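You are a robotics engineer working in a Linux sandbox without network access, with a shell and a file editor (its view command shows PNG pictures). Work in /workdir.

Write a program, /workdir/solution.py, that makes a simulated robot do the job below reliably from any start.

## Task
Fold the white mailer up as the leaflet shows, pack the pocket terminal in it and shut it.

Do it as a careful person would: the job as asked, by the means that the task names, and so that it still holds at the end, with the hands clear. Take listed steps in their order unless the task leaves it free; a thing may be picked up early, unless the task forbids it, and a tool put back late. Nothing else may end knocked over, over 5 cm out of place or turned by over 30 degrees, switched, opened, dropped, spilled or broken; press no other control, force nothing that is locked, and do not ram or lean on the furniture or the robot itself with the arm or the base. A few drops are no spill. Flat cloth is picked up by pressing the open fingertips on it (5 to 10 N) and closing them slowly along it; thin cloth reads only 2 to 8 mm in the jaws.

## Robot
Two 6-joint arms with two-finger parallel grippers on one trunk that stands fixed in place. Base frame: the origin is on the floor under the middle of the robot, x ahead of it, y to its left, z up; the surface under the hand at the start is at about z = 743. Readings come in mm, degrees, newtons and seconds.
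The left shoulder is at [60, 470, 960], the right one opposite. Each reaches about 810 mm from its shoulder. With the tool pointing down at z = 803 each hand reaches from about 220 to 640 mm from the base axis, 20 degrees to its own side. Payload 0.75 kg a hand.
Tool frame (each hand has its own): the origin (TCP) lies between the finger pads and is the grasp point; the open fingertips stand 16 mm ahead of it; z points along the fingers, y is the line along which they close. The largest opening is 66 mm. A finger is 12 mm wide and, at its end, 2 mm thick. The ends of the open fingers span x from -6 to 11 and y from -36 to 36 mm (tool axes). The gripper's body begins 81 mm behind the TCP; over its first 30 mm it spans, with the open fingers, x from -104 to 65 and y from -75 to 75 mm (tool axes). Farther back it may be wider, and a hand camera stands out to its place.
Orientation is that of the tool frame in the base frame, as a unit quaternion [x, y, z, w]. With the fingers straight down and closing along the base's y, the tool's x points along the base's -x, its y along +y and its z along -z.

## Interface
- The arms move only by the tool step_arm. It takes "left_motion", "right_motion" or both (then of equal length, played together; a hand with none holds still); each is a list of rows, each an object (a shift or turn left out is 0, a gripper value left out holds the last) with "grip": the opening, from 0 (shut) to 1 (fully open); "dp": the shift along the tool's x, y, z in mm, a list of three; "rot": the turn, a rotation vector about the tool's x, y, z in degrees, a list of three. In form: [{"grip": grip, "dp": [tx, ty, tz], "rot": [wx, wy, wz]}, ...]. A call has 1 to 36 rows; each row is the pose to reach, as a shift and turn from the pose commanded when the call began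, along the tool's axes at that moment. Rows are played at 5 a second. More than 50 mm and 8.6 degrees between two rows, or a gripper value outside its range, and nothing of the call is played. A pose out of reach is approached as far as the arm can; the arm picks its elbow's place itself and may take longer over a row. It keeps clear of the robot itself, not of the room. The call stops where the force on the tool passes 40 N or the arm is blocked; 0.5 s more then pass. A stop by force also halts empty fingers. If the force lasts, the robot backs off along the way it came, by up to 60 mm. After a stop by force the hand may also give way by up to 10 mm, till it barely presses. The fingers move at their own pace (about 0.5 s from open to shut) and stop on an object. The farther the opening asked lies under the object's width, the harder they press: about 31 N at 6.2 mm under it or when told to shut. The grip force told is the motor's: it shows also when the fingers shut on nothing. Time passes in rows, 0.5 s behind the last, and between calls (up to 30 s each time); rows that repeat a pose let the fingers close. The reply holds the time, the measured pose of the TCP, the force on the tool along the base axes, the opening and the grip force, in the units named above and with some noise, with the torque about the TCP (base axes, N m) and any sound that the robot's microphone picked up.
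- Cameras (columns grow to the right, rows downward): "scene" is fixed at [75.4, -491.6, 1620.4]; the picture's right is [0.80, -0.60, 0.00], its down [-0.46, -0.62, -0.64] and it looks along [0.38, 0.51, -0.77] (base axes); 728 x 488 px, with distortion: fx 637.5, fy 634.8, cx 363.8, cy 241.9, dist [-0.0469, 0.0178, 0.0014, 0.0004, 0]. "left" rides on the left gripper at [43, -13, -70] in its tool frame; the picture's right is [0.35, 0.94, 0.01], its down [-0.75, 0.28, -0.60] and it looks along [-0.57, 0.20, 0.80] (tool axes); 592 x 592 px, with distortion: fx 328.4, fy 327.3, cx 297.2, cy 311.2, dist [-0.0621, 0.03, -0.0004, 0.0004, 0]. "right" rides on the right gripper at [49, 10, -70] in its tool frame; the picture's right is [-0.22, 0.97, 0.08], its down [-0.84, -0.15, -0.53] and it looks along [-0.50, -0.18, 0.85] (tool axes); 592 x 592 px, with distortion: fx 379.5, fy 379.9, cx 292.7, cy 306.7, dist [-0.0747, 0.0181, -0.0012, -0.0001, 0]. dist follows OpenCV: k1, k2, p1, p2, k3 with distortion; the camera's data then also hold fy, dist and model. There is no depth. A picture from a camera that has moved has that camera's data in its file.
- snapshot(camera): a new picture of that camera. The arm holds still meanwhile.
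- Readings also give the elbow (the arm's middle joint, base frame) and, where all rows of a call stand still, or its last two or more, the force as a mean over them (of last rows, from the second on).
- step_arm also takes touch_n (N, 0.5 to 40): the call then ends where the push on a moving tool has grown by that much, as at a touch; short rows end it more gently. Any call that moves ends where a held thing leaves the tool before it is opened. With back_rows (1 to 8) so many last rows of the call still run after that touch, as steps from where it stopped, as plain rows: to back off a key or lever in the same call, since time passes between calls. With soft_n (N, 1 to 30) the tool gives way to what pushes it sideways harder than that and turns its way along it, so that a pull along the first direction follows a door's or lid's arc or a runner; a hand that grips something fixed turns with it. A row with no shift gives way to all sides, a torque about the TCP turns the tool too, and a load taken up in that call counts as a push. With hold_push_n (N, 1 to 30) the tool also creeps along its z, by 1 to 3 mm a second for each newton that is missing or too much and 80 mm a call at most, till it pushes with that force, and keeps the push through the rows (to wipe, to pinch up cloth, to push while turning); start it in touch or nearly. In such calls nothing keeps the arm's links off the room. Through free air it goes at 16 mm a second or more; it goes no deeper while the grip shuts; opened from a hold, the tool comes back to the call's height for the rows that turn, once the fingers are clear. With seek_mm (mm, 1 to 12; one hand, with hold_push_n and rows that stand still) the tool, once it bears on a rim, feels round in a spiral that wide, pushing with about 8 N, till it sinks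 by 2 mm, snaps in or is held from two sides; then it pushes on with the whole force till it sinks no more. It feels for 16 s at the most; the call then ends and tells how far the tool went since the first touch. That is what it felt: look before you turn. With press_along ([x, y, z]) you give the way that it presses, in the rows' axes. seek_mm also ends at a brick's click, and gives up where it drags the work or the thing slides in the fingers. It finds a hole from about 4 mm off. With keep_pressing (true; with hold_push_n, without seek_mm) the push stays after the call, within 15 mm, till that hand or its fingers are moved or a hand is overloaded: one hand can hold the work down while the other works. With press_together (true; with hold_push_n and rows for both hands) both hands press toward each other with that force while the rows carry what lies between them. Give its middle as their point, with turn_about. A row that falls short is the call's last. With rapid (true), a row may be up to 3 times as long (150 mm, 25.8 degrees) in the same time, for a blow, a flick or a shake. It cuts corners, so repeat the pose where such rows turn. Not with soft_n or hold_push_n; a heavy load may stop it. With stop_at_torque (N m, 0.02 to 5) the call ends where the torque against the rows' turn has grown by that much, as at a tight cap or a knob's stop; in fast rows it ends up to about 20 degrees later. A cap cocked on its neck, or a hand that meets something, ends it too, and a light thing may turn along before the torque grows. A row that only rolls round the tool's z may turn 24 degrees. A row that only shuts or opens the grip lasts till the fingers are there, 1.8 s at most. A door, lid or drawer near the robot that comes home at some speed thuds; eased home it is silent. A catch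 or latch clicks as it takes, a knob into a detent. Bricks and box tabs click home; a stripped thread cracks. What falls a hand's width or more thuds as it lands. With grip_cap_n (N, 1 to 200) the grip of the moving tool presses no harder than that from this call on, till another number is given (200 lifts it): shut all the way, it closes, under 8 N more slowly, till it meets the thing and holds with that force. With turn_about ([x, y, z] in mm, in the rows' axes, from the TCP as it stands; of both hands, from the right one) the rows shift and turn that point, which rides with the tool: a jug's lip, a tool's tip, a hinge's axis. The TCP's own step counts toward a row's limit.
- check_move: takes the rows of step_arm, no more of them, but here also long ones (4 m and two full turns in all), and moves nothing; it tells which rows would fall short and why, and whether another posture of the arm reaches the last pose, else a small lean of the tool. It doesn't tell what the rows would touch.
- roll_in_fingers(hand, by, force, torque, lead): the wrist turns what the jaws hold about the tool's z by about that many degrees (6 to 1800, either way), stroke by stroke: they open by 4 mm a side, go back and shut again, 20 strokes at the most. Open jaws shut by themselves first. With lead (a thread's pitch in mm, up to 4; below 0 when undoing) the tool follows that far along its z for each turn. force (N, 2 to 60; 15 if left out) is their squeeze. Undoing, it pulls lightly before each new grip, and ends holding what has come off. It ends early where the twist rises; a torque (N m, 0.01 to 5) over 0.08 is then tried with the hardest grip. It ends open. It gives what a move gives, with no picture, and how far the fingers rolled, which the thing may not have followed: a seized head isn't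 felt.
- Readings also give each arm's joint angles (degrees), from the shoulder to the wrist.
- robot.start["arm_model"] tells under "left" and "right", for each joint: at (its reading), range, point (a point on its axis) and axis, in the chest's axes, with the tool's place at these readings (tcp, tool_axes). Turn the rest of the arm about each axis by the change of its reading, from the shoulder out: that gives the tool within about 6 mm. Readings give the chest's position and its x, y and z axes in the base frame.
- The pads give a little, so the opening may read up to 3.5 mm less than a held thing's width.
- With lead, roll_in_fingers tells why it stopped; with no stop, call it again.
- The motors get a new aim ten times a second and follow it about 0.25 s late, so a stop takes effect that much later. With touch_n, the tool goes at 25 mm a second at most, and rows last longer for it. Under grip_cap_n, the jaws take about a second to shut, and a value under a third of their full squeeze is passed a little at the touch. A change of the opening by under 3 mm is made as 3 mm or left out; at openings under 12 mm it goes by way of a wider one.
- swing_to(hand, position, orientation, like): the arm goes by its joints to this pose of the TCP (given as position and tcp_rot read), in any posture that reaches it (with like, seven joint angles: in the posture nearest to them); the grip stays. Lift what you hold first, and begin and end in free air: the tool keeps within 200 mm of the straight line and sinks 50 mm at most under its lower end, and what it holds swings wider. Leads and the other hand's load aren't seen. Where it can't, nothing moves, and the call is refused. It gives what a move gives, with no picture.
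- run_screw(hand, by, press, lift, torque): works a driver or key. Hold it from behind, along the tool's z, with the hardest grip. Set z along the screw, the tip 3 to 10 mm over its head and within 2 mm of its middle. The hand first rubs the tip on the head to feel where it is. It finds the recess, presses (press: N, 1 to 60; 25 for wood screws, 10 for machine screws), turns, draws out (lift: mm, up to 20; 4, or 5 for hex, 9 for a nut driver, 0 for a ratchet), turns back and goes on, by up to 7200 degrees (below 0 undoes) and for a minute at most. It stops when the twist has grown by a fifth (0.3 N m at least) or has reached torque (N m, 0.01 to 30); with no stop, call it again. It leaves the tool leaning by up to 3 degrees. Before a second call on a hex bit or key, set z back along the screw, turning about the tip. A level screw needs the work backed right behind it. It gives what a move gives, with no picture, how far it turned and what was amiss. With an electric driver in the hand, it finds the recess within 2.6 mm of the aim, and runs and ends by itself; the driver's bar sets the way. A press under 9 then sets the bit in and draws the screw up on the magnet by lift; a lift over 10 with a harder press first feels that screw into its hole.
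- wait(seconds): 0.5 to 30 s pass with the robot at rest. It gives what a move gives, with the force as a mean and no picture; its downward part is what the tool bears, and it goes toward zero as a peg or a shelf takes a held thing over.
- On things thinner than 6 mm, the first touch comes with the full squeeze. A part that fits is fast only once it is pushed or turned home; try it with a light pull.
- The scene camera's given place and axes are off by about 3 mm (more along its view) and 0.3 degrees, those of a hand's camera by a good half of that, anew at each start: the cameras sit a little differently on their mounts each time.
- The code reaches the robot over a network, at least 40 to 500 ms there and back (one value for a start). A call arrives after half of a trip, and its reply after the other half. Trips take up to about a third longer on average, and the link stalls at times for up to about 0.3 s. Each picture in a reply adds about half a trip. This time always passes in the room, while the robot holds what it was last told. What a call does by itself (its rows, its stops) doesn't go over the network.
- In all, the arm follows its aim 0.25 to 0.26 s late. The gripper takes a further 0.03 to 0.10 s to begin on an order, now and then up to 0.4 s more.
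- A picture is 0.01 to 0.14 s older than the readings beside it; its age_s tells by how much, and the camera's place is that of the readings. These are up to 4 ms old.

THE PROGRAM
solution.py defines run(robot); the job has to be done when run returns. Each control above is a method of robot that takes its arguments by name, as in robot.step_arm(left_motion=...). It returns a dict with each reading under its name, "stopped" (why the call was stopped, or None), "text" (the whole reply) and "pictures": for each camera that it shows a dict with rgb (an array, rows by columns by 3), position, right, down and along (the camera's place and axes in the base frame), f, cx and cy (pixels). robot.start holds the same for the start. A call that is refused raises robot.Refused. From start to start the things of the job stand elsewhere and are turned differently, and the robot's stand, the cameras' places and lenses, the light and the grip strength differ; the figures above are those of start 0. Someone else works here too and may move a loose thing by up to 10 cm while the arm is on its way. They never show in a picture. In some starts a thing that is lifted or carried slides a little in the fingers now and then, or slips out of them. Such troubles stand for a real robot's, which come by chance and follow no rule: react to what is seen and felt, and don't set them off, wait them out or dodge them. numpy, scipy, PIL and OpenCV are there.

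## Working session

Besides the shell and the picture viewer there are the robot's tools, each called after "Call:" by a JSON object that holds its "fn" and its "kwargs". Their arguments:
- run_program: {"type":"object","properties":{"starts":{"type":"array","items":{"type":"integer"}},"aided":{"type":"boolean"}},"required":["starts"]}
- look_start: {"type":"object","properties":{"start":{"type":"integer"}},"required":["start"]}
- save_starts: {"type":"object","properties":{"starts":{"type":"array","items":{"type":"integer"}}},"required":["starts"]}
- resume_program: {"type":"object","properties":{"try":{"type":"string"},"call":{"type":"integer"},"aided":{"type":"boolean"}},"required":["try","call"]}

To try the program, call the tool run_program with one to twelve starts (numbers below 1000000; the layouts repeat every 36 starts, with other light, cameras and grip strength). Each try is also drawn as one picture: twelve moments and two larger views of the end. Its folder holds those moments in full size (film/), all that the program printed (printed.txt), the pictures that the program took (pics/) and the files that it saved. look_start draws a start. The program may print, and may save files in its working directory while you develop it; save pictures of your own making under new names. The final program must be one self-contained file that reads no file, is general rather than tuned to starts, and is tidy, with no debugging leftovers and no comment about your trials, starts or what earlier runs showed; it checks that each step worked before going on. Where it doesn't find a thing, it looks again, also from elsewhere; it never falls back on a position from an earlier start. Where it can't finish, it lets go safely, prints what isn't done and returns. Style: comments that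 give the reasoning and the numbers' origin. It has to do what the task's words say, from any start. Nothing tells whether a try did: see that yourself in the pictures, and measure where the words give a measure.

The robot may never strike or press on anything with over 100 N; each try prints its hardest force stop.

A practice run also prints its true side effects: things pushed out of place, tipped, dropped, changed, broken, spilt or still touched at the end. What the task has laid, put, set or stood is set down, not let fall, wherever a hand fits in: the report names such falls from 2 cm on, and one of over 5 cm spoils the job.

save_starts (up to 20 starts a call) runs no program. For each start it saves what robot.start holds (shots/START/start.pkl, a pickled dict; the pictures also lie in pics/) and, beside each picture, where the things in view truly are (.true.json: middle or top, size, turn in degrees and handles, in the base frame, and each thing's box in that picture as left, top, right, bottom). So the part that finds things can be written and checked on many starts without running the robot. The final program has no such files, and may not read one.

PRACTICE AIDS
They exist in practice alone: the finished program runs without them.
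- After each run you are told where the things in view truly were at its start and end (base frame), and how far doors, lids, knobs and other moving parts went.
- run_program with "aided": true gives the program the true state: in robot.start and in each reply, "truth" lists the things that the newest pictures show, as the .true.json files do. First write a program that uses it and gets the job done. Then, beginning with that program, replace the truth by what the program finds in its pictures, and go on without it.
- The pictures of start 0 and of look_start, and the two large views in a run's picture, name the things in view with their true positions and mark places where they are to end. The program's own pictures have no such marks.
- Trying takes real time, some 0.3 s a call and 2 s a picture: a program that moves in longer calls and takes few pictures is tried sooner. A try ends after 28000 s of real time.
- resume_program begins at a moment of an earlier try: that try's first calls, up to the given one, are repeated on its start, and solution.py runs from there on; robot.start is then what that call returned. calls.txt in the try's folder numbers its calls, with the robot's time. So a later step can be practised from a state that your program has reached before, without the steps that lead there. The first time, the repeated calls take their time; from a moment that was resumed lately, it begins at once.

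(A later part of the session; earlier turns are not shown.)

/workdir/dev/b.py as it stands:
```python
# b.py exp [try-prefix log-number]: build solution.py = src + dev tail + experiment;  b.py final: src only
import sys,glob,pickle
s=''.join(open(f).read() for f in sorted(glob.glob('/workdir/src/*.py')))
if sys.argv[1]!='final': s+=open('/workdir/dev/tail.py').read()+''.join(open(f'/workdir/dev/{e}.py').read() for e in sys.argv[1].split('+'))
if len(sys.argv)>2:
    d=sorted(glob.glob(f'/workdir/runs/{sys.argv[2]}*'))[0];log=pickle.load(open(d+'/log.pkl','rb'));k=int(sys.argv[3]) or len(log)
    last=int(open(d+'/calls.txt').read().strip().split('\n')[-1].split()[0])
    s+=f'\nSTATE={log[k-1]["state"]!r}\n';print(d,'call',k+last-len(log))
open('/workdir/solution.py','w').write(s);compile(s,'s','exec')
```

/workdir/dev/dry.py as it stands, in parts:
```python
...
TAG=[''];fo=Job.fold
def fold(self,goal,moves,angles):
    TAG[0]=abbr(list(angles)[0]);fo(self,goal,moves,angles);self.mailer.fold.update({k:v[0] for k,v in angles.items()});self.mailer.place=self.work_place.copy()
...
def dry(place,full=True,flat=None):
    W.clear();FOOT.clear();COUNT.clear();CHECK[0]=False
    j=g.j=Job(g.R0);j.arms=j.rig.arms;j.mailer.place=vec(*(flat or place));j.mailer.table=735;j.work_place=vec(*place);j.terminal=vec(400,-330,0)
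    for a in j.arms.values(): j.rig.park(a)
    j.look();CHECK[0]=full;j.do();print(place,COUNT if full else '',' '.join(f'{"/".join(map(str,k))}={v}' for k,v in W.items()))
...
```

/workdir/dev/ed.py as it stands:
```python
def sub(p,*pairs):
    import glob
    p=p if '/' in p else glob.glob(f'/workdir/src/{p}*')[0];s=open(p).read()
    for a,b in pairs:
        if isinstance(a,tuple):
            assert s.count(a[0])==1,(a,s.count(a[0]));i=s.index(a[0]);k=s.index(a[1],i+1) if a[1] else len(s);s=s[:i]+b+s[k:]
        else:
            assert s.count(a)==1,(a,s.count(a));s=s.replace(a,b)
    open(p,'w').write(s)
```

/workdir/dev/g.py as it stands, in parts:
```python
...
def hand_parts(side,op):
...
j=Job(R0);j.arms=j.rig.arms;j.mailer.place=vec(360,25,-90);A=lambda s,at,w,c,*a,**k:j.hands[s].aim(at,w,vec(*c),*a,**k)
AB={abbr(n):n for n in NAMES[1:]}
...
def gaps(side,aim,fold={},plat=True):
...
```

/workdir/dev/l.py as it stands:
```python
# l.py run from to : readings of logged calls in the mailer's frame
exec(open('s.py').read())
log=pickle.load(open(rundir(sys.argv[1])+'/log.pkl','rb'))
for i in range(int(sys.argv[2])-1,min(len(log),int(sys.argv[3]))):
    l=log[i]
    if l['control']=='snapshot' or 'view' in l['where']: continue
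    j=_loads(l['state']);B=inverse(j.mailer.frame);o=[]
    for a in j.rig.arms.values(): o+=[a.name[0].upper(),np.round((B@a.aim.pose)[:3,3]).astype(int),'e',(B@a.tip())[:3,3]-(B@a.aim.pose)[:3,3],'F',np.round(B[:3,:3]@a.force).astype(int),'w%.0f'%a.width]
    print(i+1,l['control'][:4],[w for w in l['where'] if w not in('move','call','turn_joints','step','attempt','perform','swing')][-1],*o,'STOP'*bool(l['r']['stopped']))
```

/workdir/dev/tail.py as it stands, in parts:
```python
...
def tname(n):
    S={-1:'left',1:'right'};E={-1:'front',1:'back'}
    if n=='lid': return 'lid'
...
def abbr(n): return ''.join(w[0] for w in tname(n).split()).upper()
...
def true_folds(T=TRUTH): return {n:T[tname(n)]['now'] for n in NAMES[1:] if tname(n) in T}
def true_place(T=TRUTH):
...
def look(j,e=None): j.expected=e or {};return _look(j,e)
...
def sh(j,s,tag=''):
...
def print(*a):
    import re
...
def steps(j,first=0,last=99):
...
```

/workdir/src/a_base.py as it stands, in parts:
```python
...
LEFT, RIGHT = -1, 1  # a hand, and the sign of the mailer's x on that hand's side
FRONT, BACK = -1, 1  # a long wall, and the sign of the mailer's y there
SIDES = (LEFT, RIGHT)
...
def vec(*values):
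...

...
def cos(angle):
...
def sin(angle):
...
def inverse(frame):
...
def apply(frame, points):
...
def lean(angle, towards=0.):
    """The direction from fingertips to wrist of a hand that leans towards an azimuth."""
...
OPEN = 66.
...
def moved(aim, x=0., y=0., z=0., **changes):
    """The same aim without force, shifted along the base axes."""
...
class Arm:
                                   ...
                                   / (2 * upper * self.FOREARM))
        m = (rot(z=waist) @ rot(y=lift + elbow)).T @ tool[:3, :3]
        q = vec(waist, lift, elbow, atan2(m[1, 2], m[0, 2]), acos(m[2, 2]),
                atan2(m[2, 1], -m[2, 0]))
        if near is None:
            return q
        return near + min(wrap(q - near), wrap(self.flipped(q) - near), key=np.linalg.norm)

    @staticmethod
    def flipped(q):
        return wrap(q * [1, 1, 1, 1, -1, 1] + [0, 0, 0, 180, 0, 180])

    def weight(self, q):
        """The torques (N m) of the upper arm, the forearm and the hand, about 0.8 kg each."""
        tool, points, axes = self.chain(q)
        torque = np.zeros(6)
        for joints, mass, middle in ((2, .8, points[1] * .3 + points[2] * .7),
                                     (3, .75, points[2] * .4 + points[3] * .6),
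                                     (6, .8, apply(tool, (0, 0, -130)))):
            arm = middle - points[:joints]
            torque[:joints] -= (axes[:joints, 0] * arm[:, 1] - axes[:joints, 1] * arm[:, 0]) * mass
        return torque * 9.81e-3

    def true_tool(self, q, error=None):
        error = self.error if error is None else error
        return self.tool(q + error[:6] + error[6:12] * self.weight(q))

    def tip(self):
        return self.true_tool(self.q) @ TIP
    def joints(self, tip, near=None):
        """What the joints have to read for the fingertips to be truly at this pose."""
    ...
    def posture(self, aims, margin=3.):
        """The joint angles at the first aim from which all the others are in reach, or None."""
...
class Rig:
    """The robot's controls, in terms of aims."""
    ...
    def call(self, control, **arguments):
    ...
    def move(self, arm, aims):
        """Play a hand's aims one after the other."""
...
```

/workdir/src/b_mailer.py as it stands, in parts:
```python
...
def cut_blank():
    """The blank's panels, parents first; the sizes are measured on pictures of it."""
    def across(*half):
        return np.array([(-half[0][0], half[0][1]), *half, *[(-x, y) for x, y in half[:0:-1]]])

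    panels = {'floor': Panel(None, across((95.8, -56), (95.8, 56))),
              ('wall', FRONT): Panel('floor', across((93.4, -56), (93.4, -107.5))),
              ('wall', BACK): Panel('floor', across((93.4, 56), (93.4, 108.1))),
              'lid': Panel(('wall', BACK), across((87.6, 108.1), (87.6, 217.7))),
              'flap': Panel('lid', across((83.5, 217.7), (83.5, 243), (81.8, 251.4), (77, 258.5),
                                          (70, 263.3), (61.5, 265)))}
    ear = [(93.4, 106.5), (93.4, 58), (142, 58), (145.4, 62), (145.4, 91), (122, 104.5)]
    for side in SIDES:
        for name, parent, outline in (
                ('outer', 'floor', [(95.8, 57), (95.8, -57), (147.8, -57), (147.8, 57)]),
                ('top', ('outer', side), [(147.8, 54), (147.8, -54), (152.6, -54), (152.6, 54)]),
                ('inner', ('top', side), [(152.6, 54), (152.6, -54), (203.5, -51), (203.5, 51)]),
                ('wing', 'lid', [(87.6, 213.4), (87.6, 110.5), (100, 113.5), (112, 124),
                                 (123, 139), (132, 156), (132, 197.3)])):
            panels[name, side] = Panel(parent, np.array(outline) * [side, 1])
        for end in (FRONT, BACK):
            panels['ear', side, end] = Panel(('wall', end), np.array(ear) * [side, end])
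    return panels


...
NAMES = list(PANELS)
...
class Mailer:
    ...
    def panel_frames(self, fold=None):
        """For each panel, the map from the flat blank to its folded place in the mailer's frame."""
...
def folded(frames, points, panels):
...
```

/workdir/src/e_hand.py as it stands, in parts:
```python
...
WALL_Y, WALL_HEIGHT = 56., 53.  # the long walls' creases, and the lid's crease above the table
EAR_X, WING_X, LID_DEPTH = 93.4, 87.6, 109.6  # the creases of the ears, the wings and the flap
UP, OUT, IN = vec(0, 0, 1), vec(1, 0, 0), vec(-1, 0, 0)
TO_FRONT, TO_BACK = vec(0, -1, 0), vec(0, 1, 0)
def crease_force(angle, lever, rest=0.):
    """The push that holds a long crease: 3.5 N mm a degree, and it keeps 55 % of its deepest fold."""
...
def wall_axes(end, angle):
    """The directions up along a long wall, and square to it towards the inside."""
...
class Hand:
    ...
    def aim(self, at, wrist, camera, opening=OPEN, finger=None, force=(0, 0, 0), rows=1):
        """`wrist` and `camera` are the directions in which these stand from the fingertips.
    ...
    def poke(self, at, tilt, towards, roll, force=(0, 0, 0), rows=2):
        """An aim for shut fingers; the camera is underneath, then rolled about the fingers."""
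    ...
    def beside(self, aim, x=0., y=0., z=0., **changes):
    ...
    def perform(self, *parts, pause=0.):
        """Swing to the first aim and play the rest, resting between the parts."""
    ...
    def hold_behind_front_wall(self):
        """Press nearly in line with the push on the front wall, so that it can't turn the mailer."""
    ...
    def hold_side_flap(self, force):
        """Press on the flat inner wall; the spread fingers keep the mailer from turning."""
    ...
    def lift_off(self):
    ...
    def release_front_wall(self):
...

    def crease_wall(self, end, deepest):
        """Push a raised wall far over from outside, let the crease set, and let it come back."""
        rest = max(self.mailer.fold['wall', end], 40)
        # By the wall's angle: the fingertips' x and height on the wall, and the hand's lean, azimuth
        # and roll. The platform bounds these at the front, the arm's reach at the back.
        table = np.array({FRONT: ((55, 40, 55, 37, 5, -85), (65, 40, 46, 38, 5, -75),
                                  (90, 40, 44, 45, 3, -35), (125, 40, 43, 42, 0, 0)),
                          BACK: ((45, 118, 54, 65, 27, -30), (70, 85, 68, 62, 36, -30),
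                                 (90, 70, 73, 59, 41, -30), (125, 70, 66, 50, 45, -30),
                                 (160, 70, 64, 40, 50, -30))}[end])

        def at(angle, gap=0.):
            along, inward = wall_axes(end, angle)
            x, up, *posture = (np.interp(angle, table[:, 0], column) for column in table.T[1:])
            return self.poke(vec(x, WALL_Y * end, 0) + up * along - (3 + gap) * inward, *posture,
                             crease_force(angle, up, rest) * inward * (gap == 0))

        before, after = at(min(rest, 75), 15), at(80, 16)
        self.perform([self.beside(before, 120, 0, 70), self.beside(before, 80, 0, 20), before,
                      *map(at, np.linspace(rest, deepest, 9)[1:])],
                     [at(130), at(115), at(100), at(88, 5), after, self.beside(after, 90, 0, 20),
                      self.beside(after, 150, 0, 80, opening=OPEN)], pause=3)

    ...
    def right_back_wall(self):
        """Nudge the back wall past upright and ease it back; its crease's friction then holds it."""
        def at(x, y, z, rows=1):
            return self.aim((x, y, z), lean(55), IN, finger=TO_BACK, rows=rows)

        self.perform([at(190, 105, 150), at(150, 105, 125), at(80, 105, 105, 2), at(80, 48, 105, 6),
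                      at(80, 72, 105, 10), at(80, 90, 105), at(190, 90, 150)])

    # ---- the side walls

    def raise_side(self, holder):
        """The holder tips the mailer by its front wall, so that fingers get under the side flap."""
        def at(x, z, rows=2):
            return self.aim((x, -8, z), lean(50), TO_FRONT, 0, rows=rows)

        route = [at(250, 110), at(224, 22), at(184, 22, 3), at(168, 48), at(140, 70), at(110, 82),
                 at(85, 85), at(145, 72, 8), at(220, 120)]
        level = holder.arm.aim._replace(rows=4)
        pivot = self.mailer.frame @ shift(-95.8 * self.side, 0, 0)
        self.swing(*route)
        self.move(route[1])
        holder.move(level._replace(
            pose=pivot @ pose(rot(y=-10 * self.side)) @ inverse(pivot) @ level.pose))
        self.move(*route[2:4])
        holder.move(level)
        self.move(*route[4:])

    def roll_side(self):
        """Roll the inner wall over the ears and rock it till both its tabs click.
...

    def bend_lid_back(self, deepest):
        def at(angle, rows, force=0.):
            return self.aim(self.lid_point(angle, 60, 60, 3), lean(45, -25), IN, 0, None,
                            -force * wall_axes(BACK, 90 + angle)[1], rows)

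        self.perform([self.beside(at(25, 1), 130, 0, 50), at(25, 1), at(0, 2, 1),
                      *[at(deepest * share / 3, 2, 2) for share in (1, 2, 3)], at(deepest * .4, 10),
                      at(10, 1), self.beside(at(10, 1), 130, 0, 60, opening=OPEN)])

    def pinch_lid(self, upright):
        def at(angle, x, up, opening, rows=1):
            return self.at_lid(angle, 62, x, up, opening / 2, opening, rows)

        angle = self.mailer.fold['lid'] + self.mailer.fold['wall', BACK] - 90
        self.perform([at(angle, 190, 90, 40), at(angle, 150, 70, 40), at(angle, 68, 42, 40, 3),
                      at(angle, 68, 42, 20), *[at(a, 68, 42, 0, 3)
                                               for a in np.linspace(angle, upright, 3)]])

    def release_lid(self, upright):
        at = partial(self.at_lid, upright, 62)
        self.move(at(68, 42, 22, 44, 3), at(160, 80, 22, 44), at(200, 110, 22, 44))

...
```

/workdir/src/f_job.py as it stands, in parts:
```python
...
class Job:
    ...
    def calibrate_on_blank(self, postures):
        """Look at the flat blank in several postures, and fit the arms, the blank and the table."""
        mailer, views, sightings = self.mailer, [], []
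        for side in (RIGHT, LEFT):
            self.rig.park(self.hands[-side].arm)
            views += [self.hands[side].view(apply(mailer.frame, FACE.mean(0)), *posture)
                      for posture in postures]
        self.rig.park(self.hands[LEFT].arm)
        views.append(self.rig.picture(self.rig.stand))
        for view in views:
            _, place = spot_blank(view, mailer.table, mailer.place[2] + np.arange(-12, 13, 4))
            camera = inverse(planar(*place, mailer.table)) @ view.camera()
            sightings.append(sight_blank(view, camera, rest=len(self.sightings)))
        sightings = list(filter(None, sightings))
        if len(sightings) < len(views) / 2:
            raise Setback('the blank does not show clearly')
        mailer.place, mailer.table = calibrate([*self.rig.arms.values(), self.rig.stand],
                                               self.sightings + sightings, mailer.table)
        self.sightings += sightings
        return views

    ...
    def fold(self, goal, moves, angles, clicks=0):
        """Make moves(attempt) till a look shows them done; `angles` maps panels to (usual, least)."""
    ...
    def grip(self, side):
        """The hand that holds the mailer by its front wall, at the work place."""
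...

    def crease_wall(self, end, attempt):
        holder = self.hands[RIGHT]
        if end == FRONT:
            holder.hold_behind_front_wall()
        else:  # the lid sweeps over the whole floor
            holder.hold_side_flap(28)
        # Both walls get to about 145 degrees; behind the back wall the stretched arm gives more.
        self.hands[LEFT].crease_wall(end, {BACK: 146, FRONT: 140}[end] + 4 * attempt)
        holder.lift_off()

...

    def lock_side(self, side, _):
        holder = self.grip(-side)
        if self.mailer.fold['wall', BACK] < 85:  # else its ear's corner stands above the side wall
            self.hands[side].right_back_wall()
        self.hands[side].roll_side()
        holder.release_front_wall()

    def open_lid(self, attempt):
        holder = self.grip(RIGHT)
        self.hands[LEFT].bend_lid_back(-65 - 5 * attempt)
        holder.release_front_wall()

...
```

Call:
{"fn": "resume_program", "kwargs": {"try": "054_start0", "call": 96, "aided": true}}

```text
start 0: the program ran to its end; ended at 251 s after 92 calls; force stops 0; side effects: pack box left inner is still touched; picture: runs/056_start0/film.png
truly, at the start (base frame, mm): white mailer middle [321.0, -31.0, 744.0], turned -92.0 degrees; pocket terminal middle [590.0, -297.0, 756.0], turned 93.0 degrees; white mailer inside top [325.0, -31.0, 745.0], turned -92.0 degrees; white mailer right inner wall middle [316.0, -209.0, 744.0], turned to 0.0 degrees (shut 90.0, open 0.0); white mailer right wall top middle [317.0, -181.0, 744.0], turned to 0.0 degrees (shut 90.0, open 0.0); white mailer left outer wall middle [325.0, 91.0, 744.0], turned to 0.0 degrees (shut 90.0, open 0.0); white mailer left back ear middle [405.0, 85.0, 744.0], turned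 to 0.0 degrees (shut 90.0, open 0.0); white mailer right outer wall middle [318.0, -153.0, 744.0], turned to 0.0 degrees (shut 90.0, open 0.0); white mailer left wall top middle [326.0, 120.0, 744.0], turned to 0.0 degrees (shut 90.0, open 0.0); white mailer back wall middle [404.0, -33.0, 744.0], turned to -0.0 degrees (shut 90.0, open 0.0); white mailer right back ear middle [399.0, -151.0, 744.0], turned to 0.0 degrees (shut 90.0, open 0.0); white mailer left inner wall middle [327.0, 147.0, 744.0], turned to 0.0 degrees (shut 90.0, open 0.0); white mailer left front ear middle [244.0, 89.0, 744.0], turned to -0.0 degrees (shut 90.0, open 0.0); white mailer front wall middle [240.0, -28.0, 744.0], turned to 0.0 degrees (shut 90.0, open 0.0); white mailer left lid wing middle [490.0, 71.0, 744.0], turned to 0.0 degrees (shut 90.0, open 0.0); white mailer right front ear middle [238.0, -146.0, 744.0], turned to -0.0 degrees (shut 90.0, open 0.0)
truly, at the end (base frame, mm): white mailer middle [359.0, 58.0, 744.0], turned -87.0 degrees; pocket terminal middle [590.0, -297.0, 756.0], turned 93.0 degrees; white mailer inside top [363.0, 58.0, 745.0], turned -87.0 degrees; white mailer left inner wall middle [350.0, 235.0, 744.0], turned to 0.4 degrees (shut 90.0, open 0.0); white mailer left wall top middle [351.0, 208.0, 744.0], turned to -0.4 degrees (shut 90.0, open 0.0); white mailer left outer wall middle [353.0, 179.0, 744.0], turned to -0.0 degrees (shut 90.0, open 0.0); white mailer right front ear middle [303.0, -63.0, 768.0], turned to 12.2 degrees (shut 90.0, open 0.0); white mailer front wall middle [291.0, 54.0, 766.0], turned to 61.5 degrees (shut 90.0, open 0.0); white mailer left front ear middle [286.0, 171.0, 765.0], turned to 0.7 degrees (shut 90.0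, open 0.0); white mailer left back ear middle [422.0, 179.0, 765.0], turned to 11.1 degrees (shut 90.0, open 0.0); white mailer right outer wall middle [366.0, -64.0, 744.0], turned to -0.0 degrees (shut 90.0, open 0.0); white mailer right wall top middle [368.0, -93.0, 744.0], turned to 1.3 degrees (shut 90.0, open 0.0); white mailer right inner wall middle [369.0, -120.0, 745.0], turned to 1.0 degrees (shut 90.0, open 0.0); white mailer right back ear middle [439.0, -56.0, 761.0], turned to 0.0 degrees (shut 90.0, open 0.0); white mailer left lid wing middle [486.0, 171.0, 821.0], turned to 0.2 degrees (shut 90.0, open 0.0); white mailer back wall middle [433.0, 62.0, 762.0], turned to 45.9 degrees (shut 90.0, open 0.0)
truly, parts that move: white mailer right inner wall turns from 90 (shut) to 0 (open) degrees: 0 at the start, 0 to 1 on the way, 1 at the end; white mailer right wall top turns from 90 (shut) to 0 (open) degrees: 0 at the start, 0 to 1.5 on the way, 1.3 at the end; white mailer left outer wall turns from 90 (shut) to 0 (open) degrees: 0 at the start, 0 to 0.7 on the way, -0 at the end; white mailer left back ear turns from 90 (shut) to 0 (open) degrees: 0 at the start, 0 to 11.1 on the way, 11.1 at the end; white mailer right outer wall turns from 90 (shut) to 0 (open) degrees: 0 at the start, -3.2 to 0.2 on the way, -0 at the end; white mailer left wall top turns from 90 (shut) to 0 (open) degrees: 0 at the start, -0.4 to 1 on the way, -0.4 at the end; white mailer back wall turns from 90 (shut) to 0 (open) degrees: -0 at the start, -0 to 46.1 on the way, 45.9 at the end; white mailer right back ear turns from 90 (shut) to 0 (open) degrees: 0 at the start, 0 to 0 on the way, 0 at the end
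3 T [360  55 -87] q82 FW=55 BW=47 TF=-6 LBE=13 RFE=13  
(116,) [108.2] -> 57.1 1
(35, 116) [33.4, 108.2] -> 58.3 1
(45, 116) [41.8, 109.7] -> 59.6 1
(55, 116) [51.0, 110.4] -> 60.6 1
(60,) [56.5] -> 56.4 1
(90,) [88.0] -> 60.6 1
(45,) [41.5] -> 51.1 1
(90,) [88.1] -> 60.6 1
(116,) [110.6] -> 61.5 1
cpu 3
```

```bash
cd /workdir/dev; python l.py 054_start2 152 165 | cut -c1-170; cat > x.py <<'E'
def now(j,*names,cams=('scene','left','right')):
    n0=len(LOG)
    for c in cams: j.rig.call('snapshot',camera=c)
    return ' '.join(f'{abbr(n)}={a:.1f}'+'?'*(TRUTH[tname(n)]['n']<n0) for n,a in true_folds().items() if abbr(n) in names)
def main(j):
    h=j.hands[-1];end=FRONT
    tilt, towards, roll = (52, 15, -120)
    def at(a): return h.poke((EAR_X + 36 * cos(a) + 4 * sin(a), end * (WALL_Y + 3 - 36 * sin(a) + 4 * cos(a)), 30), tilt, towards, roll)
    o=h.beside(at(0),2,38*end)
    h.perform([h.beside(o,100,0,80),h.beside(o,40,0,5),o])
    for a in (o,h.beside(at(0),0,-10),at(0),at(10),at(21),at(32),at(43),at(64)):
        h.move(a);sh(j,-1,now(j,'FW','LFE','LOW','RFE'))
E
python b.py x 054_start2 160
```

```text
152 swin hold_down L [-154   15  167] e [-1.  -0.4 -1.2] F [0 2 0] w66 R [154  16 167] e [ 17.  -15.7 -54.9] F [-1  3 -1] w66 
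153 step hold_down L [-154   15  167] e [-1.  -0.4 -1.2] F [ 1  2 -1] w66 R [162   0   4] e [ 2.3 -1.7 -1.1] F [ 3 -2 13] w65 
154 step hold_down L [-154   15  167] e [-1.  -0.4 -1.2] F [ 1  2 -1] w66 R [162   0   4] e [ 2.1 -1.7 -1.3] F [ 5 -5 24] w65 
155 swin park L [-154   15  167] e [-191.4   96.5  152.2] F [ 0  1 -1] w66 R [162   0   4] e [ 2.1 -1.6 -1.3] F [ 6 -3 26] w65 
156 swin fold_ear L [-344  111  319] e [ 90.7  40.3 172.6] F [ 0  0 -1] w66 R [162   0   4] e [ 2.1 -1.6 -1.3] F [ 4 -3 24] w65 
157 swin fold_ear L [-251  151  489] e [  18.8  -50.5 -381.5] F [1 1 1] w66 R [162   0   4] e [ 2.2 -1.6 -1.2] F [ 2 -1 19] w65 
158 step fold_ear L [-64  38  30] e [-1.9 -1.  -1.9] F [-2 -2  2] w0 R [162   0   4] e [ 2.1 -1.6 -1.2] F [ 2 -1 20] w65 
159 wait fold_ear L [-64  38  30] e [-1.6 -1.  -2. ] F [-2 -2  1] w0 R [162   0   4] e [ 2.1 -1.6 -1.2] F [ 3 -2 19] w65 
160 step fold_ear L [-222   28  110] e [ 0.1 -1.1 -1.4] F [ 0  1 -2] w0 R [162   0   4] e [ 2.1 -1.6 -1.2] F [ 5 -2 22] w65 
161 swin fold_ear L [-222   28  110] e [  -9.4 -130.6   -0.3] F [0 1 0] w0 R [162   0   4] e [ 2.1 -1.6 -1.2] F [ 2 -2 20] w65 
162 step fold_ear L [-64 -38  30] e [-29.3  10.8  -5.6] F [-32  -8  16] w0 R [162   0   4] e [ 6.2  2.1 -1.5] F [ 9 -2 23] w66 
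163 wait fold_ear L [-64 -38  30] e [-29.1  11.1  -5.7] F [-32  -8  14] w0 R [162   0   4] e [ 6.4  2.2 -1.6] F [ 9 -4 26] w66 
164 step fold_ear L [-222  -28  110] e [-0.7 -0.6 -2.7] F [ 1  2 -1] w0 R [162   0   4] e [ 6.   2.  -1.2] F [ 8 -2 25] w65 
165 step lift_off L [-222  -28  110] e [-1.  -1.1 -1.7] F [ 1  1 -2] w0 R [190   0 114] e [ 1.3 -1.1 -3.5] F [-1  0 -1] w66 
/workdir/runs/054_start2 call 160
```

Call:
{"fn": "resume_program", "kwargs": {"try": "054_start2", "call": 160, "aided": true}}

```text
start 2: the program ran to its end; ended at 354 s after 34 calls; force stops 0; side effects: pack box left front ear is still touched; pack box right inner is still touched; picture: runs/057_start2/film.png
truly, at the start (base frame, mm): white mailer middle [354.0, 124.0, 741.0], turned -56.0 degrees; pocket terminal middle [385.0, -125.0, 754.0], turned -30.0 degrees; white mailer inside top [357.0, 126.0, 742.0], turned -56.0 degrees; white mailer right front ear middle [354.0, -18.0, 741.0], turned to -0.0 degrees (shut 90.0, open 0.0); white mailer left back ear middle [354.0, 267.0, 741.0], turned to 0.0 degrees (shut 90.0, open 0.0); white mailer front wall middle [287.0, 78.0, 741.0], turned to 0.0 degrees (shut 90.0, open 0.0); white mailer left lid wing middle [430.0, 306.0, 741.0], turned to 0.0 degrees (shut 90.0, open 0.0); white mailer back wall middle [422.0, 171.0, 741.0], turned to -0.0 degrees (shut 90.0, open 0.0); white mailer left outer wall middle [285.0, 225.0, 741.0], turned to -0.0 degrees (shut 90.0, open 0.0); white mailer right outer wall middle [423.0, 24.0, 741.0], turned to -0.0 degrees (shut 90.0, open 0.0); white mailer left wall top middle [269.0, 248.0, 741.0], turned to -0.0 degrees (shut 90.0, open 0.0); white mailer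 right wall top middle [439.0, 0.0, 741.0], turned to -0.0 degrees (shut 90.0, open 0.0); white mailer lid middle [488.0, 216.0, 741.0], turned to 0.0 degrees (shut 90.0, open 0.0); white mailer left inner wall middle [253.0, 271.0, 741.0], turned to -0.0 degrees (shut 90.0, open 0.0); white mailer right inner wall middle [455.0, -23.0, 741.0], turned to -0.0 degrees (shut 90.0, open 0.0); white mailer left front ear middle [221.0, 176.0, 741.0], turned to 0.0 degrees (shut 90.0, open 0.0)
truly, at the end (base frame, mm): white mailer middle [365.0, 61.0, 746.0], turned -89.0 degrees; pocket terminal middle [528.0, -242.0, 753.0], turned 0.0 degrees; white mailer inside top [369.0, 61.0, 747.0], turned -89.0 degrees; white mailer left front ear middle [327.0, 175.0, 767.0], turned to 25.2 degrees (shut 90.0, open 0.0); white mailer right inner wall middle [369.0, -117.0, 741.0], turned to 0.1 degrees (shut 90.0, open 0.0); white mailer right wall top middle [368.0, -89.0, 741.0], turned to 0.1 degrees (shut 90.0, open 0.0); white mailer left outer wall middle [361.0, 183.0, 746.0], turned to -13.5 degrees (shut 90.0, open 0.0); white mailer right outer wall middle [368.0, -61.0, 741.0], turned to 2.7 degrees (shut 90.0, open 0.0); white mailer left wall top middle [361.0, 211.0, 741.0], turned to 7.4 degrees (shut 90.0, open 0.0); white mailer right front ear middle [323.0, -59.0, 762.0], turned to -3.4 degrees (shut 90.0, open 0.0); white mailer left inner wall middle [360.0, 238.0, 741.0], turned to 3.3 degrees (shut 90.0, open 0.0); white mailer right back ear middle [435.0, -56.0, 762.0], turned to -1.1 degrees (shut 90.0, open 0.0); white mailer left back ear middle [407.0, 156.0, 783.0], turned to 85.8 degrees (shut 90.0, open 0.0); white mailer front wall middle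 [322.0, 59.0, 768.0], turned to 120.8 degrees (shut 90.0, open 0.0); white mailer right lid wing middle [471.0, -48.0, 838.0], turned to -1.3 degrees (shut 90.0, open 0.0); white mailer left lid wing middle [466.0, 166.0, 849.0], turned to -1.4 degrees (shut 90.0, open 0.0)
truly, parts that move: white mailer right front ear turns from 90 (shut) to 0 (open) degrees: -0 at the start, -20.7 to 13.4 on the way, -3.4 at the end; white mailer left back ear turns from 90 (shut) to 0 (open) degrees: 0 at the start, -5 to 156.4 on the way, 85.8 at the end; white mailer front wall turns from 90 (shut) to 0 (open) degrees: 0 at the start, 0 to 146.1 on the way, 120.8 at the end; white mailer left lid wing turns from 90 (shut) to 0 (open) degrees: 0 at the start, -1.4 to 0 on the way, -1.4 at the end; white mailer back wall turns from 90 (shut) to 0 (open) degrees: -0 at the start, -0 to 141.8 on the way, 64.1 at the end; white mailer left outer wall turns from 90 (shut) to 0 (open) degrees: -0 at the start, -13.9 to 0.5 on the way, -13.5 at the end; white mailer right outer wall turns from 90 (shut) to 0 (open) degrees: -0 at the start, -0.3 to 2.7 on the way, 2.7 at the end; white mailer left wall top turns from 90 (shut) to 0 (open) degrees: -0 at the start, -0 to 7.8 on the way, 7.4 at the end
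6 FW=83.5 LOW=0.0 LFE=-6.7 RFE=-2.2 l aim [-131.4 -101.    30. ] err [ 0.5 -1.3 -1.8] F [-1.  0.  1.] w 0.0
10 FW=91.5 LOW=0.1 LFE=13.2 RFE=-2.2 l aim [-129.4  -73.    30. ] err [ 0.3 -1.4 -1.2] F [-0. -2.  2.] w 0.0
14 FW=94.6 LOW=0.1 LFE=20.6 RFE=-2.2 l aim [-129.4  -63.    30. ] err [ 0.3 -2.5 -1.5] F [ 0. -2.  2.] w 0.0
18 FW=102.1 LOW=-3.1 LFE=20.8 RFE=-2.2 l aim [-129.5  -56.7   30. ] err [ 0.1 -3.9 -1.2] F [-1. -3.  2.] w 0.0
22 FW=111.4 LOW=-7.8 LFE=22.6 RFE=-2.2 l aim [-128.4  -49.8   30. ] err [-0.2 -4.1 -1.5] F [-2. -3.  1.] w 0.0
26 FW=118.1 LOW=-11.8 LFE=24.4 RFE=-2.5 l aim [-126.   -43.3   30. ] err [-0.7 -7.  -3.1] F [-3. -5.  4.] w 0.0
30 FW=121.5 LOW=-13.9 LFE=25.4 RFE=-3.0 l aim [-122.5  -37.4   30. ] err [ -0.  -11.2  -3. ] F [-3. -8.  6.] w 0.0
34 FW=120.8 LOW=-13.5 LFE=25.2 RFE=-3.4 l aim [-112.8  -28.4   30. ] err [  0.4 -11.4  -1.3] F [-4. -8.  4.] w 0.0
cpu 0
```

```bash
cd /workdir/dev
cat > u.py <<'E'
from g import *
j.mailer.place=vec(362,55,-88);j.mailer.table=732
def contact(side,aim,fold,name):
    m=j.mailer;fr=m.panel_frames({AB.get(k,k):v for k,v in fold.items()});k=PP==NAMES.index(AB[name])
    P=apply(inverse(aim.pose)@m.frame,folded(fr,PTS[k],PP[k]))
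    d=np.min([(P@E[:,:3].T+E[:,3]).max(1) for _,(v,E) in hand_parts(side,aim.opening).items()],0);i=d.argmin()
    return d[i],abs(PTS[k][i,0])-93.4,abs(PTS[k][i,1])-56
for side in (1,-1):
  h=j.hands[side];S='LR'[side>0]
  for z,r,post in((30,36,(55,-25,90)),(18,40,(48,-25,90)),(18,40,(48,-35,90)),(18,40,(48,-35,60)),(18,40,(50,-40,0))):
    o=[]
    for a in(90,125,160):
        A=h.poke((EAR_X+r*cos(a)+4*sin(a),WALL_Y+3-r*sin(a)+4*cos(a),z),*post)
        f={'FW':86,'BW':78,S+'FE':88}
        for e in range(a-5,181):
            c=contact(side,A,{**f,S+'BE':e},S+'BE')
            if c[0]>0 and e>a: break
        G={k:v for k,v in gaps(side,A,{**f,S+'BE':e}).items() if k[1]!=S+'BE'};k=min(G,key=G.get)
        o.append(f'{a}>{e} d{c[1]:.0f} h{c[2]:.0f} {"/".join(k)}={G[k]:.0f}{"" if h.arm.posture([A]) is not None else " NO"} q5={h.arm.joints(A.pose)[4]:.0f}|')
    print(S,z,post,*o)
E
python u.py
```

```text
R 30 (55, -25, 90) 90>91 d47 h28 rail/RIW=10 q5=31| 125>126 d31 h28 f+1/RFE=4 q5=28| 160>161 d39 h28 f+1/RFE=4 q5=26|
R 18 (48, -25, 90) 90>91 d47 h12 f-1/RFE=10 q5=22| 125>126 d39 h12 f+1/RFE=-3 q5=19| 160>161 d39 h20 f+1/RFE=-1 q5=17|
R 18 (48, -35, 90) 90>91 d52 h23 f-1/RFE=7 q5=20| 125>126 d39 h12 f+1/RFE=-9 q5=16| 160>161 d39 h20 f+1/RFE=-8 q5=13|
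R 18 (48, -35, 60) 90>91 d39 h12 t+1/RFE=5 q5=19| 125>126 d39 h12 f+1/RFE=-10 q5=16| 160>161 d31 h20 f+1/RFE=-1 q5=13|
R 18 (50, -40, 0) 90>91 d52 h23 f+1/RFE=5 q5=22| 125>126 d39 h12 f+1/RFE=-12 q5=19| 160>161 d39 h20 f+1/RFE=-3 q5=15|
L 30 (55, -25, 90) 90>91 d47 h28 rail/LIW=10 q5=43| 125>126 d31 h28 f-1/LFE=4 q5=41| 160>161 d39 h28 f-1/LFE=4 q5=38|
L 18 (48, -25, 90) 90>91 d47 h12 f+1/LFE=10 q5=34| 125>126 d39 h12 f-1/LFE=-3 q5=31| 160>161 d39 h20 f-1/LFE=-1 q5=28|
L 18 (48, -35, 90) 90>91 d52 h23 f+1/LFE=7 q5=33| 125>126 d39 h12 f-1/LFE=-9 q5=30| 160>161 d39 h20 f-1/LFE=-8 q5=26|
L 18 (48, -35, 60) 90>91 d39 h12 t-1/LFE=5 q5=32| 125>126 d39 h12 f-1/LFE=-10 q5=29| 160>161 d31 h20 f-1/LFE=-1 q5=26|
L 18 (50, -40, 0) 90>91 d52 h23 f-1/LFE=5 q5=36| 125>126 d39 h12 f-1/LFE=-12 q5=32| 160>161 d39 h20 f-1/LFE=-3 q5=29|
```

```bash
cd /workdir/dev && cat > u.py <<'E'
from ed import sub
sub('e',(("    def crease_wall(self, end, deepest):","    # ---- the side walls"),'''    def crease_front_wall(self, deepest):
        """Push the raised wall far over with the outer pad of open jaws, and ease it back."""
        rest = np.clip(self.mailer.fold['wall', FRONT], 40, 85)

        def at(angle, gap=0., rows=2):
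            along, inward = wall_axes(FRONT, angle)
            return self.aim(vec(40, -WALL_Y, 1) + 38 * along - (2 + gap) * inward, lean(35), IN, 26,
                            TO_FRONT, crease_force(angle, 38, rest) * inward * (gap == 0), rows)

        astride, clear = at(90, 52 * cos(rest) + 6), moved(at(90, 14), z=35)
        self.perform([self.beside(astride, 130, 0, 90), moved(astride, z=35), astride,
                      *map(at, np.linspace(90, deepest, 7))],
                     [*map(at, (135, 120, 105)), at(90, 2), at(90, 14, 4), clear,
                      self.beside(clear, 130, 0, 70, opening=OPEN)], pause=2)

    def crease_back_wall(self, deepest):
        """Push the raised wall far over from behind the lid, and ease it back."""
        rest = max(self.mailer.fold['wall', BACK], 40)
        # By the wall's angle: the fingertips' x and height on the wall, and the hand's lean and
        # azimuth. They keep the hand behind the lid and within the arm's reach.
        table = np.array(((45, 118, 54, 65, 27), (70, 85, 68, 62, 36), (90, 70, 73, 59, 41),
                          (125, 70, 66, 50, 45), (160, 70, 64, 40, 50)))

        def at(angle, gap=0.):
            along, inward = wall_axes(BACK, angle)
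            x, up, *posture = (np.interp(angle, table[:, 0], column) for column in table.T[1:])
            return self.poke(vec(x, WALL_Y, 0) + up * along - (3 + gap) * inward, *posture, -30,
                             crease_force(angle, up, rest) * inward * (gap == 0))

        before, after = at(min(rest, 75), 15), at(80, 16)
        self.perform([self.beside(before, 120, 0, 70), self.beside(before, 80, 0, 20), before,
                      *map(at, np.linspace(rest, deepest, 9)[1:])],
                     [at(130), at(115), at(100), at(88, 5), after, self.beside(after, 90, 0, 20),
                      self.beside(after, 150, 0, 80, opening=OPEN)], pause=3)

    @staticmethod
    def behind_ear(end, angle, radius, gap, z):
        """A point outside of an upright wall's ear, and the push that holds the ear there."""
        along, inward = vec(cos(angle), -end * sin(angle), 0), vec(-sin(angle), -end * cos(angle), 0)
        return (vec(EAR_X, WALL_Y * end, z) + radius * along - gap * inward,
                crease_force(angle, radius) / 2 * inward)  # its crease is half as stiff as a long one

    def fold_back_ear(self, deepest):
        """Sweep the ear round its crease; the last push is low, so that it doesn't unfold the wall."""
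        def at(angle, gap=4.):
            z, tilt = (np.interp(angle, (40, 100), ends) for ends in ((30, 17), (55, 48)))
            point, force = self.behind_ear(BACK, angle, 38, gap, z)
            return self.poke(point + 3 * TO_BACK, tilt, -25, 90, force * (gap == 4))

        # Come square onto the ear from well outside: fingers that meet its edge end-on jam there.
        self.perform([self.beside(at(0, 42), 100, 0, 80), self.beside(at(0, 42), 40, 0, 5), at(0, 42),
                      *map(at, np.linspace(0, deepest, 9))],
                     [at(125), at(100), at(80), at(70, 10), self.beside(at(70, 10), 50, 0, 20),
                      self.beside(at(70, 10), 110, 0, 90)], pause=3)

    def fold_front_ear(self, deepest):
        """Sweep the ear round its crease with upright fingers, which are 12 mm thick at its top."""
        def at(angle, gap=12.):
            point, force = self.behind_ear(FRONT, angle, 34, gap, 28)
            return self.aim(point, lean(12), IN, 0, None, force * (gap == 12), 2)

        rest = min(self.mailer.fold['ear', self.side, FRONT], 60)
        before, after = at(rest, 25), at(80, 22)
        self.perform([self.beside(before, 40, 0, 110), moved(before, z=40), before,
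                      *map(at, np.linspace(rest, deepest, 10))],
                     [at(130), at(105), at(85), after, self.beside(after, 50, 0, 110)], pause=2)

'''),
(("    @staticmethod\n    def lid_point","    def bend_lid_back"),'''    @staticmethod
    def lid_point(angle, x, up, inward, wall=90.):
        """A point by the lid, which leans forward by `angle`; `wall` is the back wall's angle."""
        along, normal = wall_axes(BACK, 90 + angle)
        return vec(x, WALL_Y, 0) + WALL_HEIGHT * wall_axes(BACK, wall)[0] + up * along + inward * normal

    def at_lid(self, angle, tilt, x, up, inward, opening, rows=1, wall=90., force=(0, 0, 0)):
        """The jaws astride the lid's plane, with the front pad `inward` of it."""
        along, normal = wall_axes(BACK, 90 + angle)
        return self.aim(self.lid_point(angle, x, up, inward, wall), cos(tilt) * along + sin(tilt) * OUT,
                        IN, opening, normal, force, rows)

'''),
(("    def pinch_lid(self, upright):","    def release_lid"),'''    def pinch_lid(self, upright, press=0.):
        """Take the lid by its side and stand it up, on a back wall that is then upright too."""
        def at(angle, wall, opening, rows=1, x=68, up=42, force=(0, 0, 0)):
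            return self.at_lid(angle, 62, x, up, opening / 2, opening, rows, wall, force)

        wall = self.mailer.fold['wall', BACK]
        now = (self.mailer.fold['lid'] + wall - 90, wall)
        self.perform([at(*now, 40, x=190, up=90), at(*now, 40, x=150, up=70), at(*now, 40, 3),
                      at(*now, 20), at(*now, 0, 3),
                      *[at(*angles, 0, 3, force=(0, -press / 5, -press))
                        for angles in np.linspace(now, (upright, 90), 4)]])

'''))
sub('f',(("    def crease_wall(self, end, attempt):","    def raise_side"),'''    def crease_front_wall(self, attempt):
        self.hands[RIGHT].hold_behind_front_wall()
        self.hands[LEFT].crease_front_wall(152 + 4 * attempt)
        self.hands[RIGHT].lift_off()

    def crease_back_wall(self, attempt):
        self.hands[RIGHT].hold_side_flap(28)  # the lid sweeps over the whole floor
        self.hands[LEFT].crease_back_wall(146 + 4 * attempt)
        self.hands[RIGHT].lift_off()

    def fold_back_ear(self, side, attempt):
        self.hands[-side].hold_side_flap(22)
        self.hands[side].fold_back_ear(158 + 4 * attempt)
        self.hands[-side].lift_off()

    def fold_front_ear(self, side, attempt):
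        holder = self.grip(-side)  # else the push tips the wall inwards, and the ear digs in
        self.hands[side].fold_front_ear(158 + 4 * attempt)
        holder.release_front_wall()

'''),
(("    def lock_side(self, side, _):","    def open_lid"),'''    def lock_first_side(self, _):
        """Both long walls have to be within 8 degrees of upright, or an ear blocks the inner wall.

        The front wall stays so when it is let go gently; the back wall is held by the lid.
        """
        if self.mailer.fold['wall', FRONT] < 83:
            self.grip(LEFT).release_front_wall()
            self.look()
        self.hands[LEFT].pinch_lid(0, press=10)
        self.hands[RIGHT].roll_side()
        self.hands[LEFT].release_lid(0)

    def lock_second_side(self, _):
        holder = self.grip(RIGHT)
        self.hands[LEFT].roll_side()
        holder.release_front_wall()

'''),
(("        for end in (FRONT, BACK):\n            self.fold('standing","        for side in SIDES:\n            self.fold('raising the side"),'''        self.fold('standing the front wall upright', self.crease_front_wall, {('wall', FRONT): (87, 84)})
        self.fold('standing the back wall upright', self.crease_back_wall, {('wall', BACK): (81, 75)})
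        for (end, fold_ear), side in product(((BACK, self.fold_back_ear), (FRONT, self.fold_front_ear)),
                                             SIDES):
            self.fold('folding the ears in', partial(fold_ear, side), {('ear', side, end): (88, 80)})
'''),
("""        for side in (RIGHT, LEFT):
            self.fold('locking the side walls', partial(self.lock_side, side),
""","""        for side, lock_side in ((RIGHT, self.lock_first_side), (LEFT, self.lock_second_side)):
            self.fold('locking the side walls', lock_side,
"""))
sub('/workdir/dev/dry.py',("def fold(self,goal,moves,angles):","def fold(self,goal,moves,angles,clicks=0):"))
E
python u.py; python -c "
import dry
dry.dry((362,55,-88));dry.dry((350,55,-88),False);dry.dry((387,55,-88),False)"
cat >> tail.py <<'E'
def now(j,*names,cams=('scene','left','right')):
    n0=len(LOG)
    for c in cams: j.rig.call('snapshot',camera=c)
    return ' '.join(f'{abbr(n)}={a:.0f}'+'?'*(TRUTH[tname(n)]['n']<n0) for n,a in true_folds().items() if abbr(n) in names)+' '+str(np.round(true_place()+j.offset-j.mailer.place).astype(int))
def spy(j,*names,at=('wait',),within=None):
    "print true angles after the given controls"
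    c=Rig.call
    def call(self,control,**a):
        r=c(self,control,**a)
        if control in at and (not within or set(within)&set(LOG[-1]['where'])):
            B=inverse(j.mailer.frame)
            print(len(LOG),'  ',now(j,*names),*[x for a in self.arms.values() for x in(a.name[0],np.round((B@a.tip())[:3,3]-(B@a.aim.pose)[:3,3]).astype(int),np.round(B[:3,:3]@a.force).astype(int),'w%.0f'%a.width)])
        return r
    Rig.call=call
E
cat > x.py <<'E'
def main(j):
    j.mailer.place=vec(359,54,-88);j.look({('wall',-1):55})
    spy(j,'FW','BW','LFE','RFE','LBE','RBE');spy(j,'FW','BW','RWT','RIW','ROW',at=('step_arm',),within=('roll_side','pinch_lid'))
    steps(j,6,15)
E
python b.py x 054_start1 145
```

```text
(362, 55, -88) {'swing_to': 83, 'step_arm': 108, 'wait': 6} raise_wall/-1/cam/table=10 crease_front_wall/cam/d405=20
(350, 55, -88)  
(387, 55, -88)  
/workdir/runs/054_start1 call 145
```

Call:
{"fn": "resume_program", "kwargs": {"try": "054_start1", "call": 145, "aided": true}}

```text
start 1: the program ran to its end; ended at 860 s after 292 calls; force stops 1, the hardest at 43 N; side effects: none; picture: runs/058_start1/film.png
truly, at the start (base frame, mm): white mailer middle [397.0, 310.0, 739.0], turned -84.0 degrees; pocket terminal middle [419.0, -98.0, 752.0], turned -144.0 degrees; white mailer inside top [401.0, 310.0, 740.0], turned -84.0 degrees; white mailer right front ear middle [329.0, 184.0, 739.0], turned to -0.0 degrees (shut 90.0, open 0.0); white mailer right inner wall middle [415.0, 132.0, 739.0], turned to 0.0 degrees (shut 90.0, open 0.0); white mailer right wall top middle [412.0, 160.0, 739.0], turned to 0.0 degrees (shut 90.0, open 0.0); white mailer right outer wall middle [409.0, 188.0, 739.0], turned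 to 0.0 degrees (shut 90.0, open 0.0); white mailer front wall middle [315.0, 301.0, 739.0], turned to 0.0 degrees (shut 90.0, open 0.0); white mailer right back ear middle [489.0, 201.0, 739.0], turned to 0.0 degrees (shut 90.0, open 0.0); white mailer left front ear middle [304.0, 418.0, 739.0], turned to -0.0 degrees (shut 90.0, open 0.0); white mailer left outer wall middle [384.0, 431.0, 739.0], turned to 0.0 degrees (shut 90.0, open 0.0); white mailer left wall top middle [381.0, 459.0, 739.0], turned to 0.0 degrees (shut 90.0, open 0.0); white mailer left inner wall middle [378.0, 487.0, 739.0], turned to 0.0 degrees (shut 90.0, open 0.0); white mailer back wall middle [478.0, 318.0, 739.0], turned to -0.0 degrees (shut 90.0, open 0.0); white mailer left back ear middle [464.0, 435.0, 739.0], turned to 0.0 degrees (shut 90.0, open 0.0); white mailer right lid wing middle [572.0, 221.0, 739.0], turned to 0.0 degrees (shut 90.0, open 0.0)
truly, at the end (base frame, mm): white mailer middle [318.0, 52.0, 739.0], turned -91.0 degrees; pocket terminal middle [568.0, -202.0, 752.0], turned -89.0 degrees; white mailer inside top [322.0, 52.0, 740.0], turned -91.0 degrees; white mailer right lid wing middle [388.0, -56.0, 847.0], turned to -1.4 degrees (shut 90.0, open 0.0); white mailer left lid wing middle [393.0, 157.0, 847.0], turned to -1.2 degrees (shut 90.0, open 0.0); white mailer left inner wall middle [323.0, 213.0, 790.0], turned to 1.0 degrees (shut 90.0, open 0.0); white mailer right inner wall middle [315.0, -90.0, 785.0], turned to 59.8 degrees (shut 90.0, open 0.0); white mailer left wall top middle [322.0, 191.0, 773.0], turned to 1.0 degrees (shut 90.0, open 0.0); white mailer tuck flap middle [401.0, 50.0, 922.0], turned to 0.0 degrees (shut 90.0, open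 0.0); white mailer right wall top middle [315.0, -94.0, 758.0], turned to 23.5 degrees (shut 90.0, open 0.0); white mailer right back ear middle [352.0, -38.0, 767.0], turned to 98.2 degrees (shut 90.0, open 0.0); white mailer left back ear middle [356.0, 143.0, 767.0], turned to 94.2 degrees (shut 90.0, open 0.0); white mailer left outer wall middle [321.0, 169.0, 755.0], turned to 37.8 degrees (shut 90.0, open 0.0); white mailer left front ear middle [288.0, 145.0, 765.0], turned to 93.1 degrees (shut 90.0, open 0.0); white mailer lid middle [390.0, 51.0, 845.0], turned to 0.4 degrees (shut 90.0, open 0.0); white mailer right outer wall middle [315.0, -68.0, 748.0], turned to 19.5 degrees (shut 90.0, open 0.0)
truly, parts that move: white mailer right front ear turns from 90 (shut) to 0 (open) degrees: -0 at the start, -33.2 to 167.7 on the way, 90.7 at the end; white mailer right inner wall turns from 90 (shut) to 0 (open) degrees: 0 at the start, 0 to 128.5 on the way, 59.8 at the end; white mailer right wall top turns from 90 (shut) to 0 (open) degrees: 0 at the start, -0.7 to 54.9 on the way, 23.5 at the end; white mailer right outer wall turns from 90 (shut) to 0 (open) degrees: 0 at the start, 0 to 90.5 on the way, 19.5 at the end; white mailer front wall turns from 90 (shut) to 0 (open) degrees: 0 at the start, 0 to 151.3 on the way, 86.1 at the end; white mailer right back ear turns from 90 (shut) to 0 (open) degrees: 0 at the start, -11.3 to 164.6 on the way, 98.2 at the end; white mailer left front ear turns from 90 (shut) to 0 (open) degrees: -0 at the start, -33.2 to 163.5 on the way, 93.1 at the end; white mailer left outer wall turns from 90 (shut) to 0 (open) degrees: 0 at the start, 0 to 40.5 on the way, 37.8 at the end
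11 -6  5] w14
165    FW=88? BW=90 ROW=52 RWT=30 RIW=75 [-9  0 -1] l [ 2 -7 -2] [0 1 8] w1 r [ 1 -2 -1] [-1  1 -2] w66
175 T [347  51 -89] q80 BW=86 ROW=50 RWT=59(30) RIW=41(75) RFE=98(89) RBE=96(89)  
180 T [347  52 -89] q81 RWT=39(30) RIW=61(75) RFE=98(89)  
182    FW=88 BW=92 ROW=52? RWT=30 RIW=75 [-4 -1 -1] l [ 1 -5 -2] [1 3 6] w1 r [ 0 -1 -2] [-2  3  0] w66
187    FW=88 BW=92 ROW=61 RWT=39 RIW=78 [-5  0 -1] l [ 0 -5 -3] [0 0 2] w1 r [-12   0  44] [-2  1  4] w43
locking the side walls: the right arm was stopped: row 22 43N
205 T [343  53 -90] q80 L=-6 TF=7(0) RWT=39(30) RIW=61(75)  
207    FW=88 BW=88 ROW=52? RWT=30 RIW=75 [-8  0 -1] l [ 1 -5 -2] [1 2 7] w1 r [ 0 -1 -2] [ 2 -1  0] w66
212    FW=88 BW=92 ROW=87 RWT=54 RIW=51 [-8  1 -1] l [ 1 -8 -3] [ 0 -1  8] w1 r [-22   0  37] [ 4 -7 30] w17
216    FW=88 BW=92 ROW=87 RWT=54 RIW=50 [-8  1 -1] l [ 1 -8 -2] [-1  0  9] w1 r [-24   2  35] [-6  0 18] w0
220    FW=88 BW=92 ROW=87 RWT=54 RIW=50 [-8  1 -1] l [ 1 -8 -3] [-3  0  7] w1 r [-21   2  36] [ 2 -4 24] w0
224    FW=88 BW=91 ROW=87 RWT=40 RIW=66 [-8  0 -1] l [ 1 -8 -2] [1 0 7] w1 r [-30   2  35] [-8  1 20] w0
228    FW=88 BW=92 ROW=88 RWT=39 RIW=66 [-8  0 -1] l [ 1 -8 -3] [-2  0  9] w1 r [-20   2  36] [ 3 -5 24] w0
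232    FW=88 BW=90 ROW=87 RWT=39 RIW=67 [-8  0 -1] l [ 1 -7 -2] [3 2 6] w1 r [-30   2  36] [-10   4  20] w0
236    FW=88? BW=90 ROW=41 RWT=31 RIW=75 [-8  0 -1] l [ 1 -7 -2] [-1  1  7] w1 r [-1  1 -1] [-2  1  0] w66
246 T [334  53 -91] q81 ROW=39 RWT=48(31) RIW=58(75) RFE=90  
251 T [334  54 -91] q80 RWT=47(31) RIW=58(75)  
253    FW=88 BW=92 ROW=41? RWT=31 RIW=75 [-7  0 -1] l [ 2 -6 -2] [3 4 6] w1 r [ 0 -1 -1] [-2  3  0] w66
258    FW=83 BW=92? ROW=36 RWT=48 RIW=128 [-7  1 -1] l [ 2 -7 -2] [1 2 6] w1 r [ 1 -2 -3] [ 2 -1  2] w18
262    FW=82 BW=92? ROW=24 RWT=46 RIW=126 [-7  1 -1] l [ 2 -7 -2] [3 2 6] w1 r [ 0 -3 -2] [-5  1  0] w1
266    FW=82 BW=92? ROW=24 RWT=44 RIW=125 [-8 -1  0] l [ 2 -7 -2] [2 1 6] w1 r [ 1 -2 -2] [-5  1 -2] w4
270    FW=84 BW=86 ROW=5 RWT=42 RIW=120 [-10   1  -1] l [ 0 -5 -2] [-2  1  8] w1 r [-2 -6  1] [ 8 -5  4] w5
274    FW=84 BW=86 ROW=14 RWT=29 RIW=70 [-11   0   1] l [ 1 -6 -3] [1 0 5] w1 r [ 2 -3 -3] [-4  2 -2] w3
278    FW=86 BW=83 ROW=19 RWT=28 RIW=69 [-13   1   0] l [-1 -5 -2] [-3  1  8] w1 r [-1 -6  1] [ 9 -6  4] w7
282    FW=86? BW=83 ROW=19 RWT=24 RIW=60 [-12   1   0] l [-1 -5 -2] [1 1 7] w1 r [2 1 0] [-2  0  0] w66
292 T [323  55 -91] q73 TF=-2 ROW=19 RWT=28 RIW=55  
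292 UNFINISHED locking the side walls
cpu 40
```

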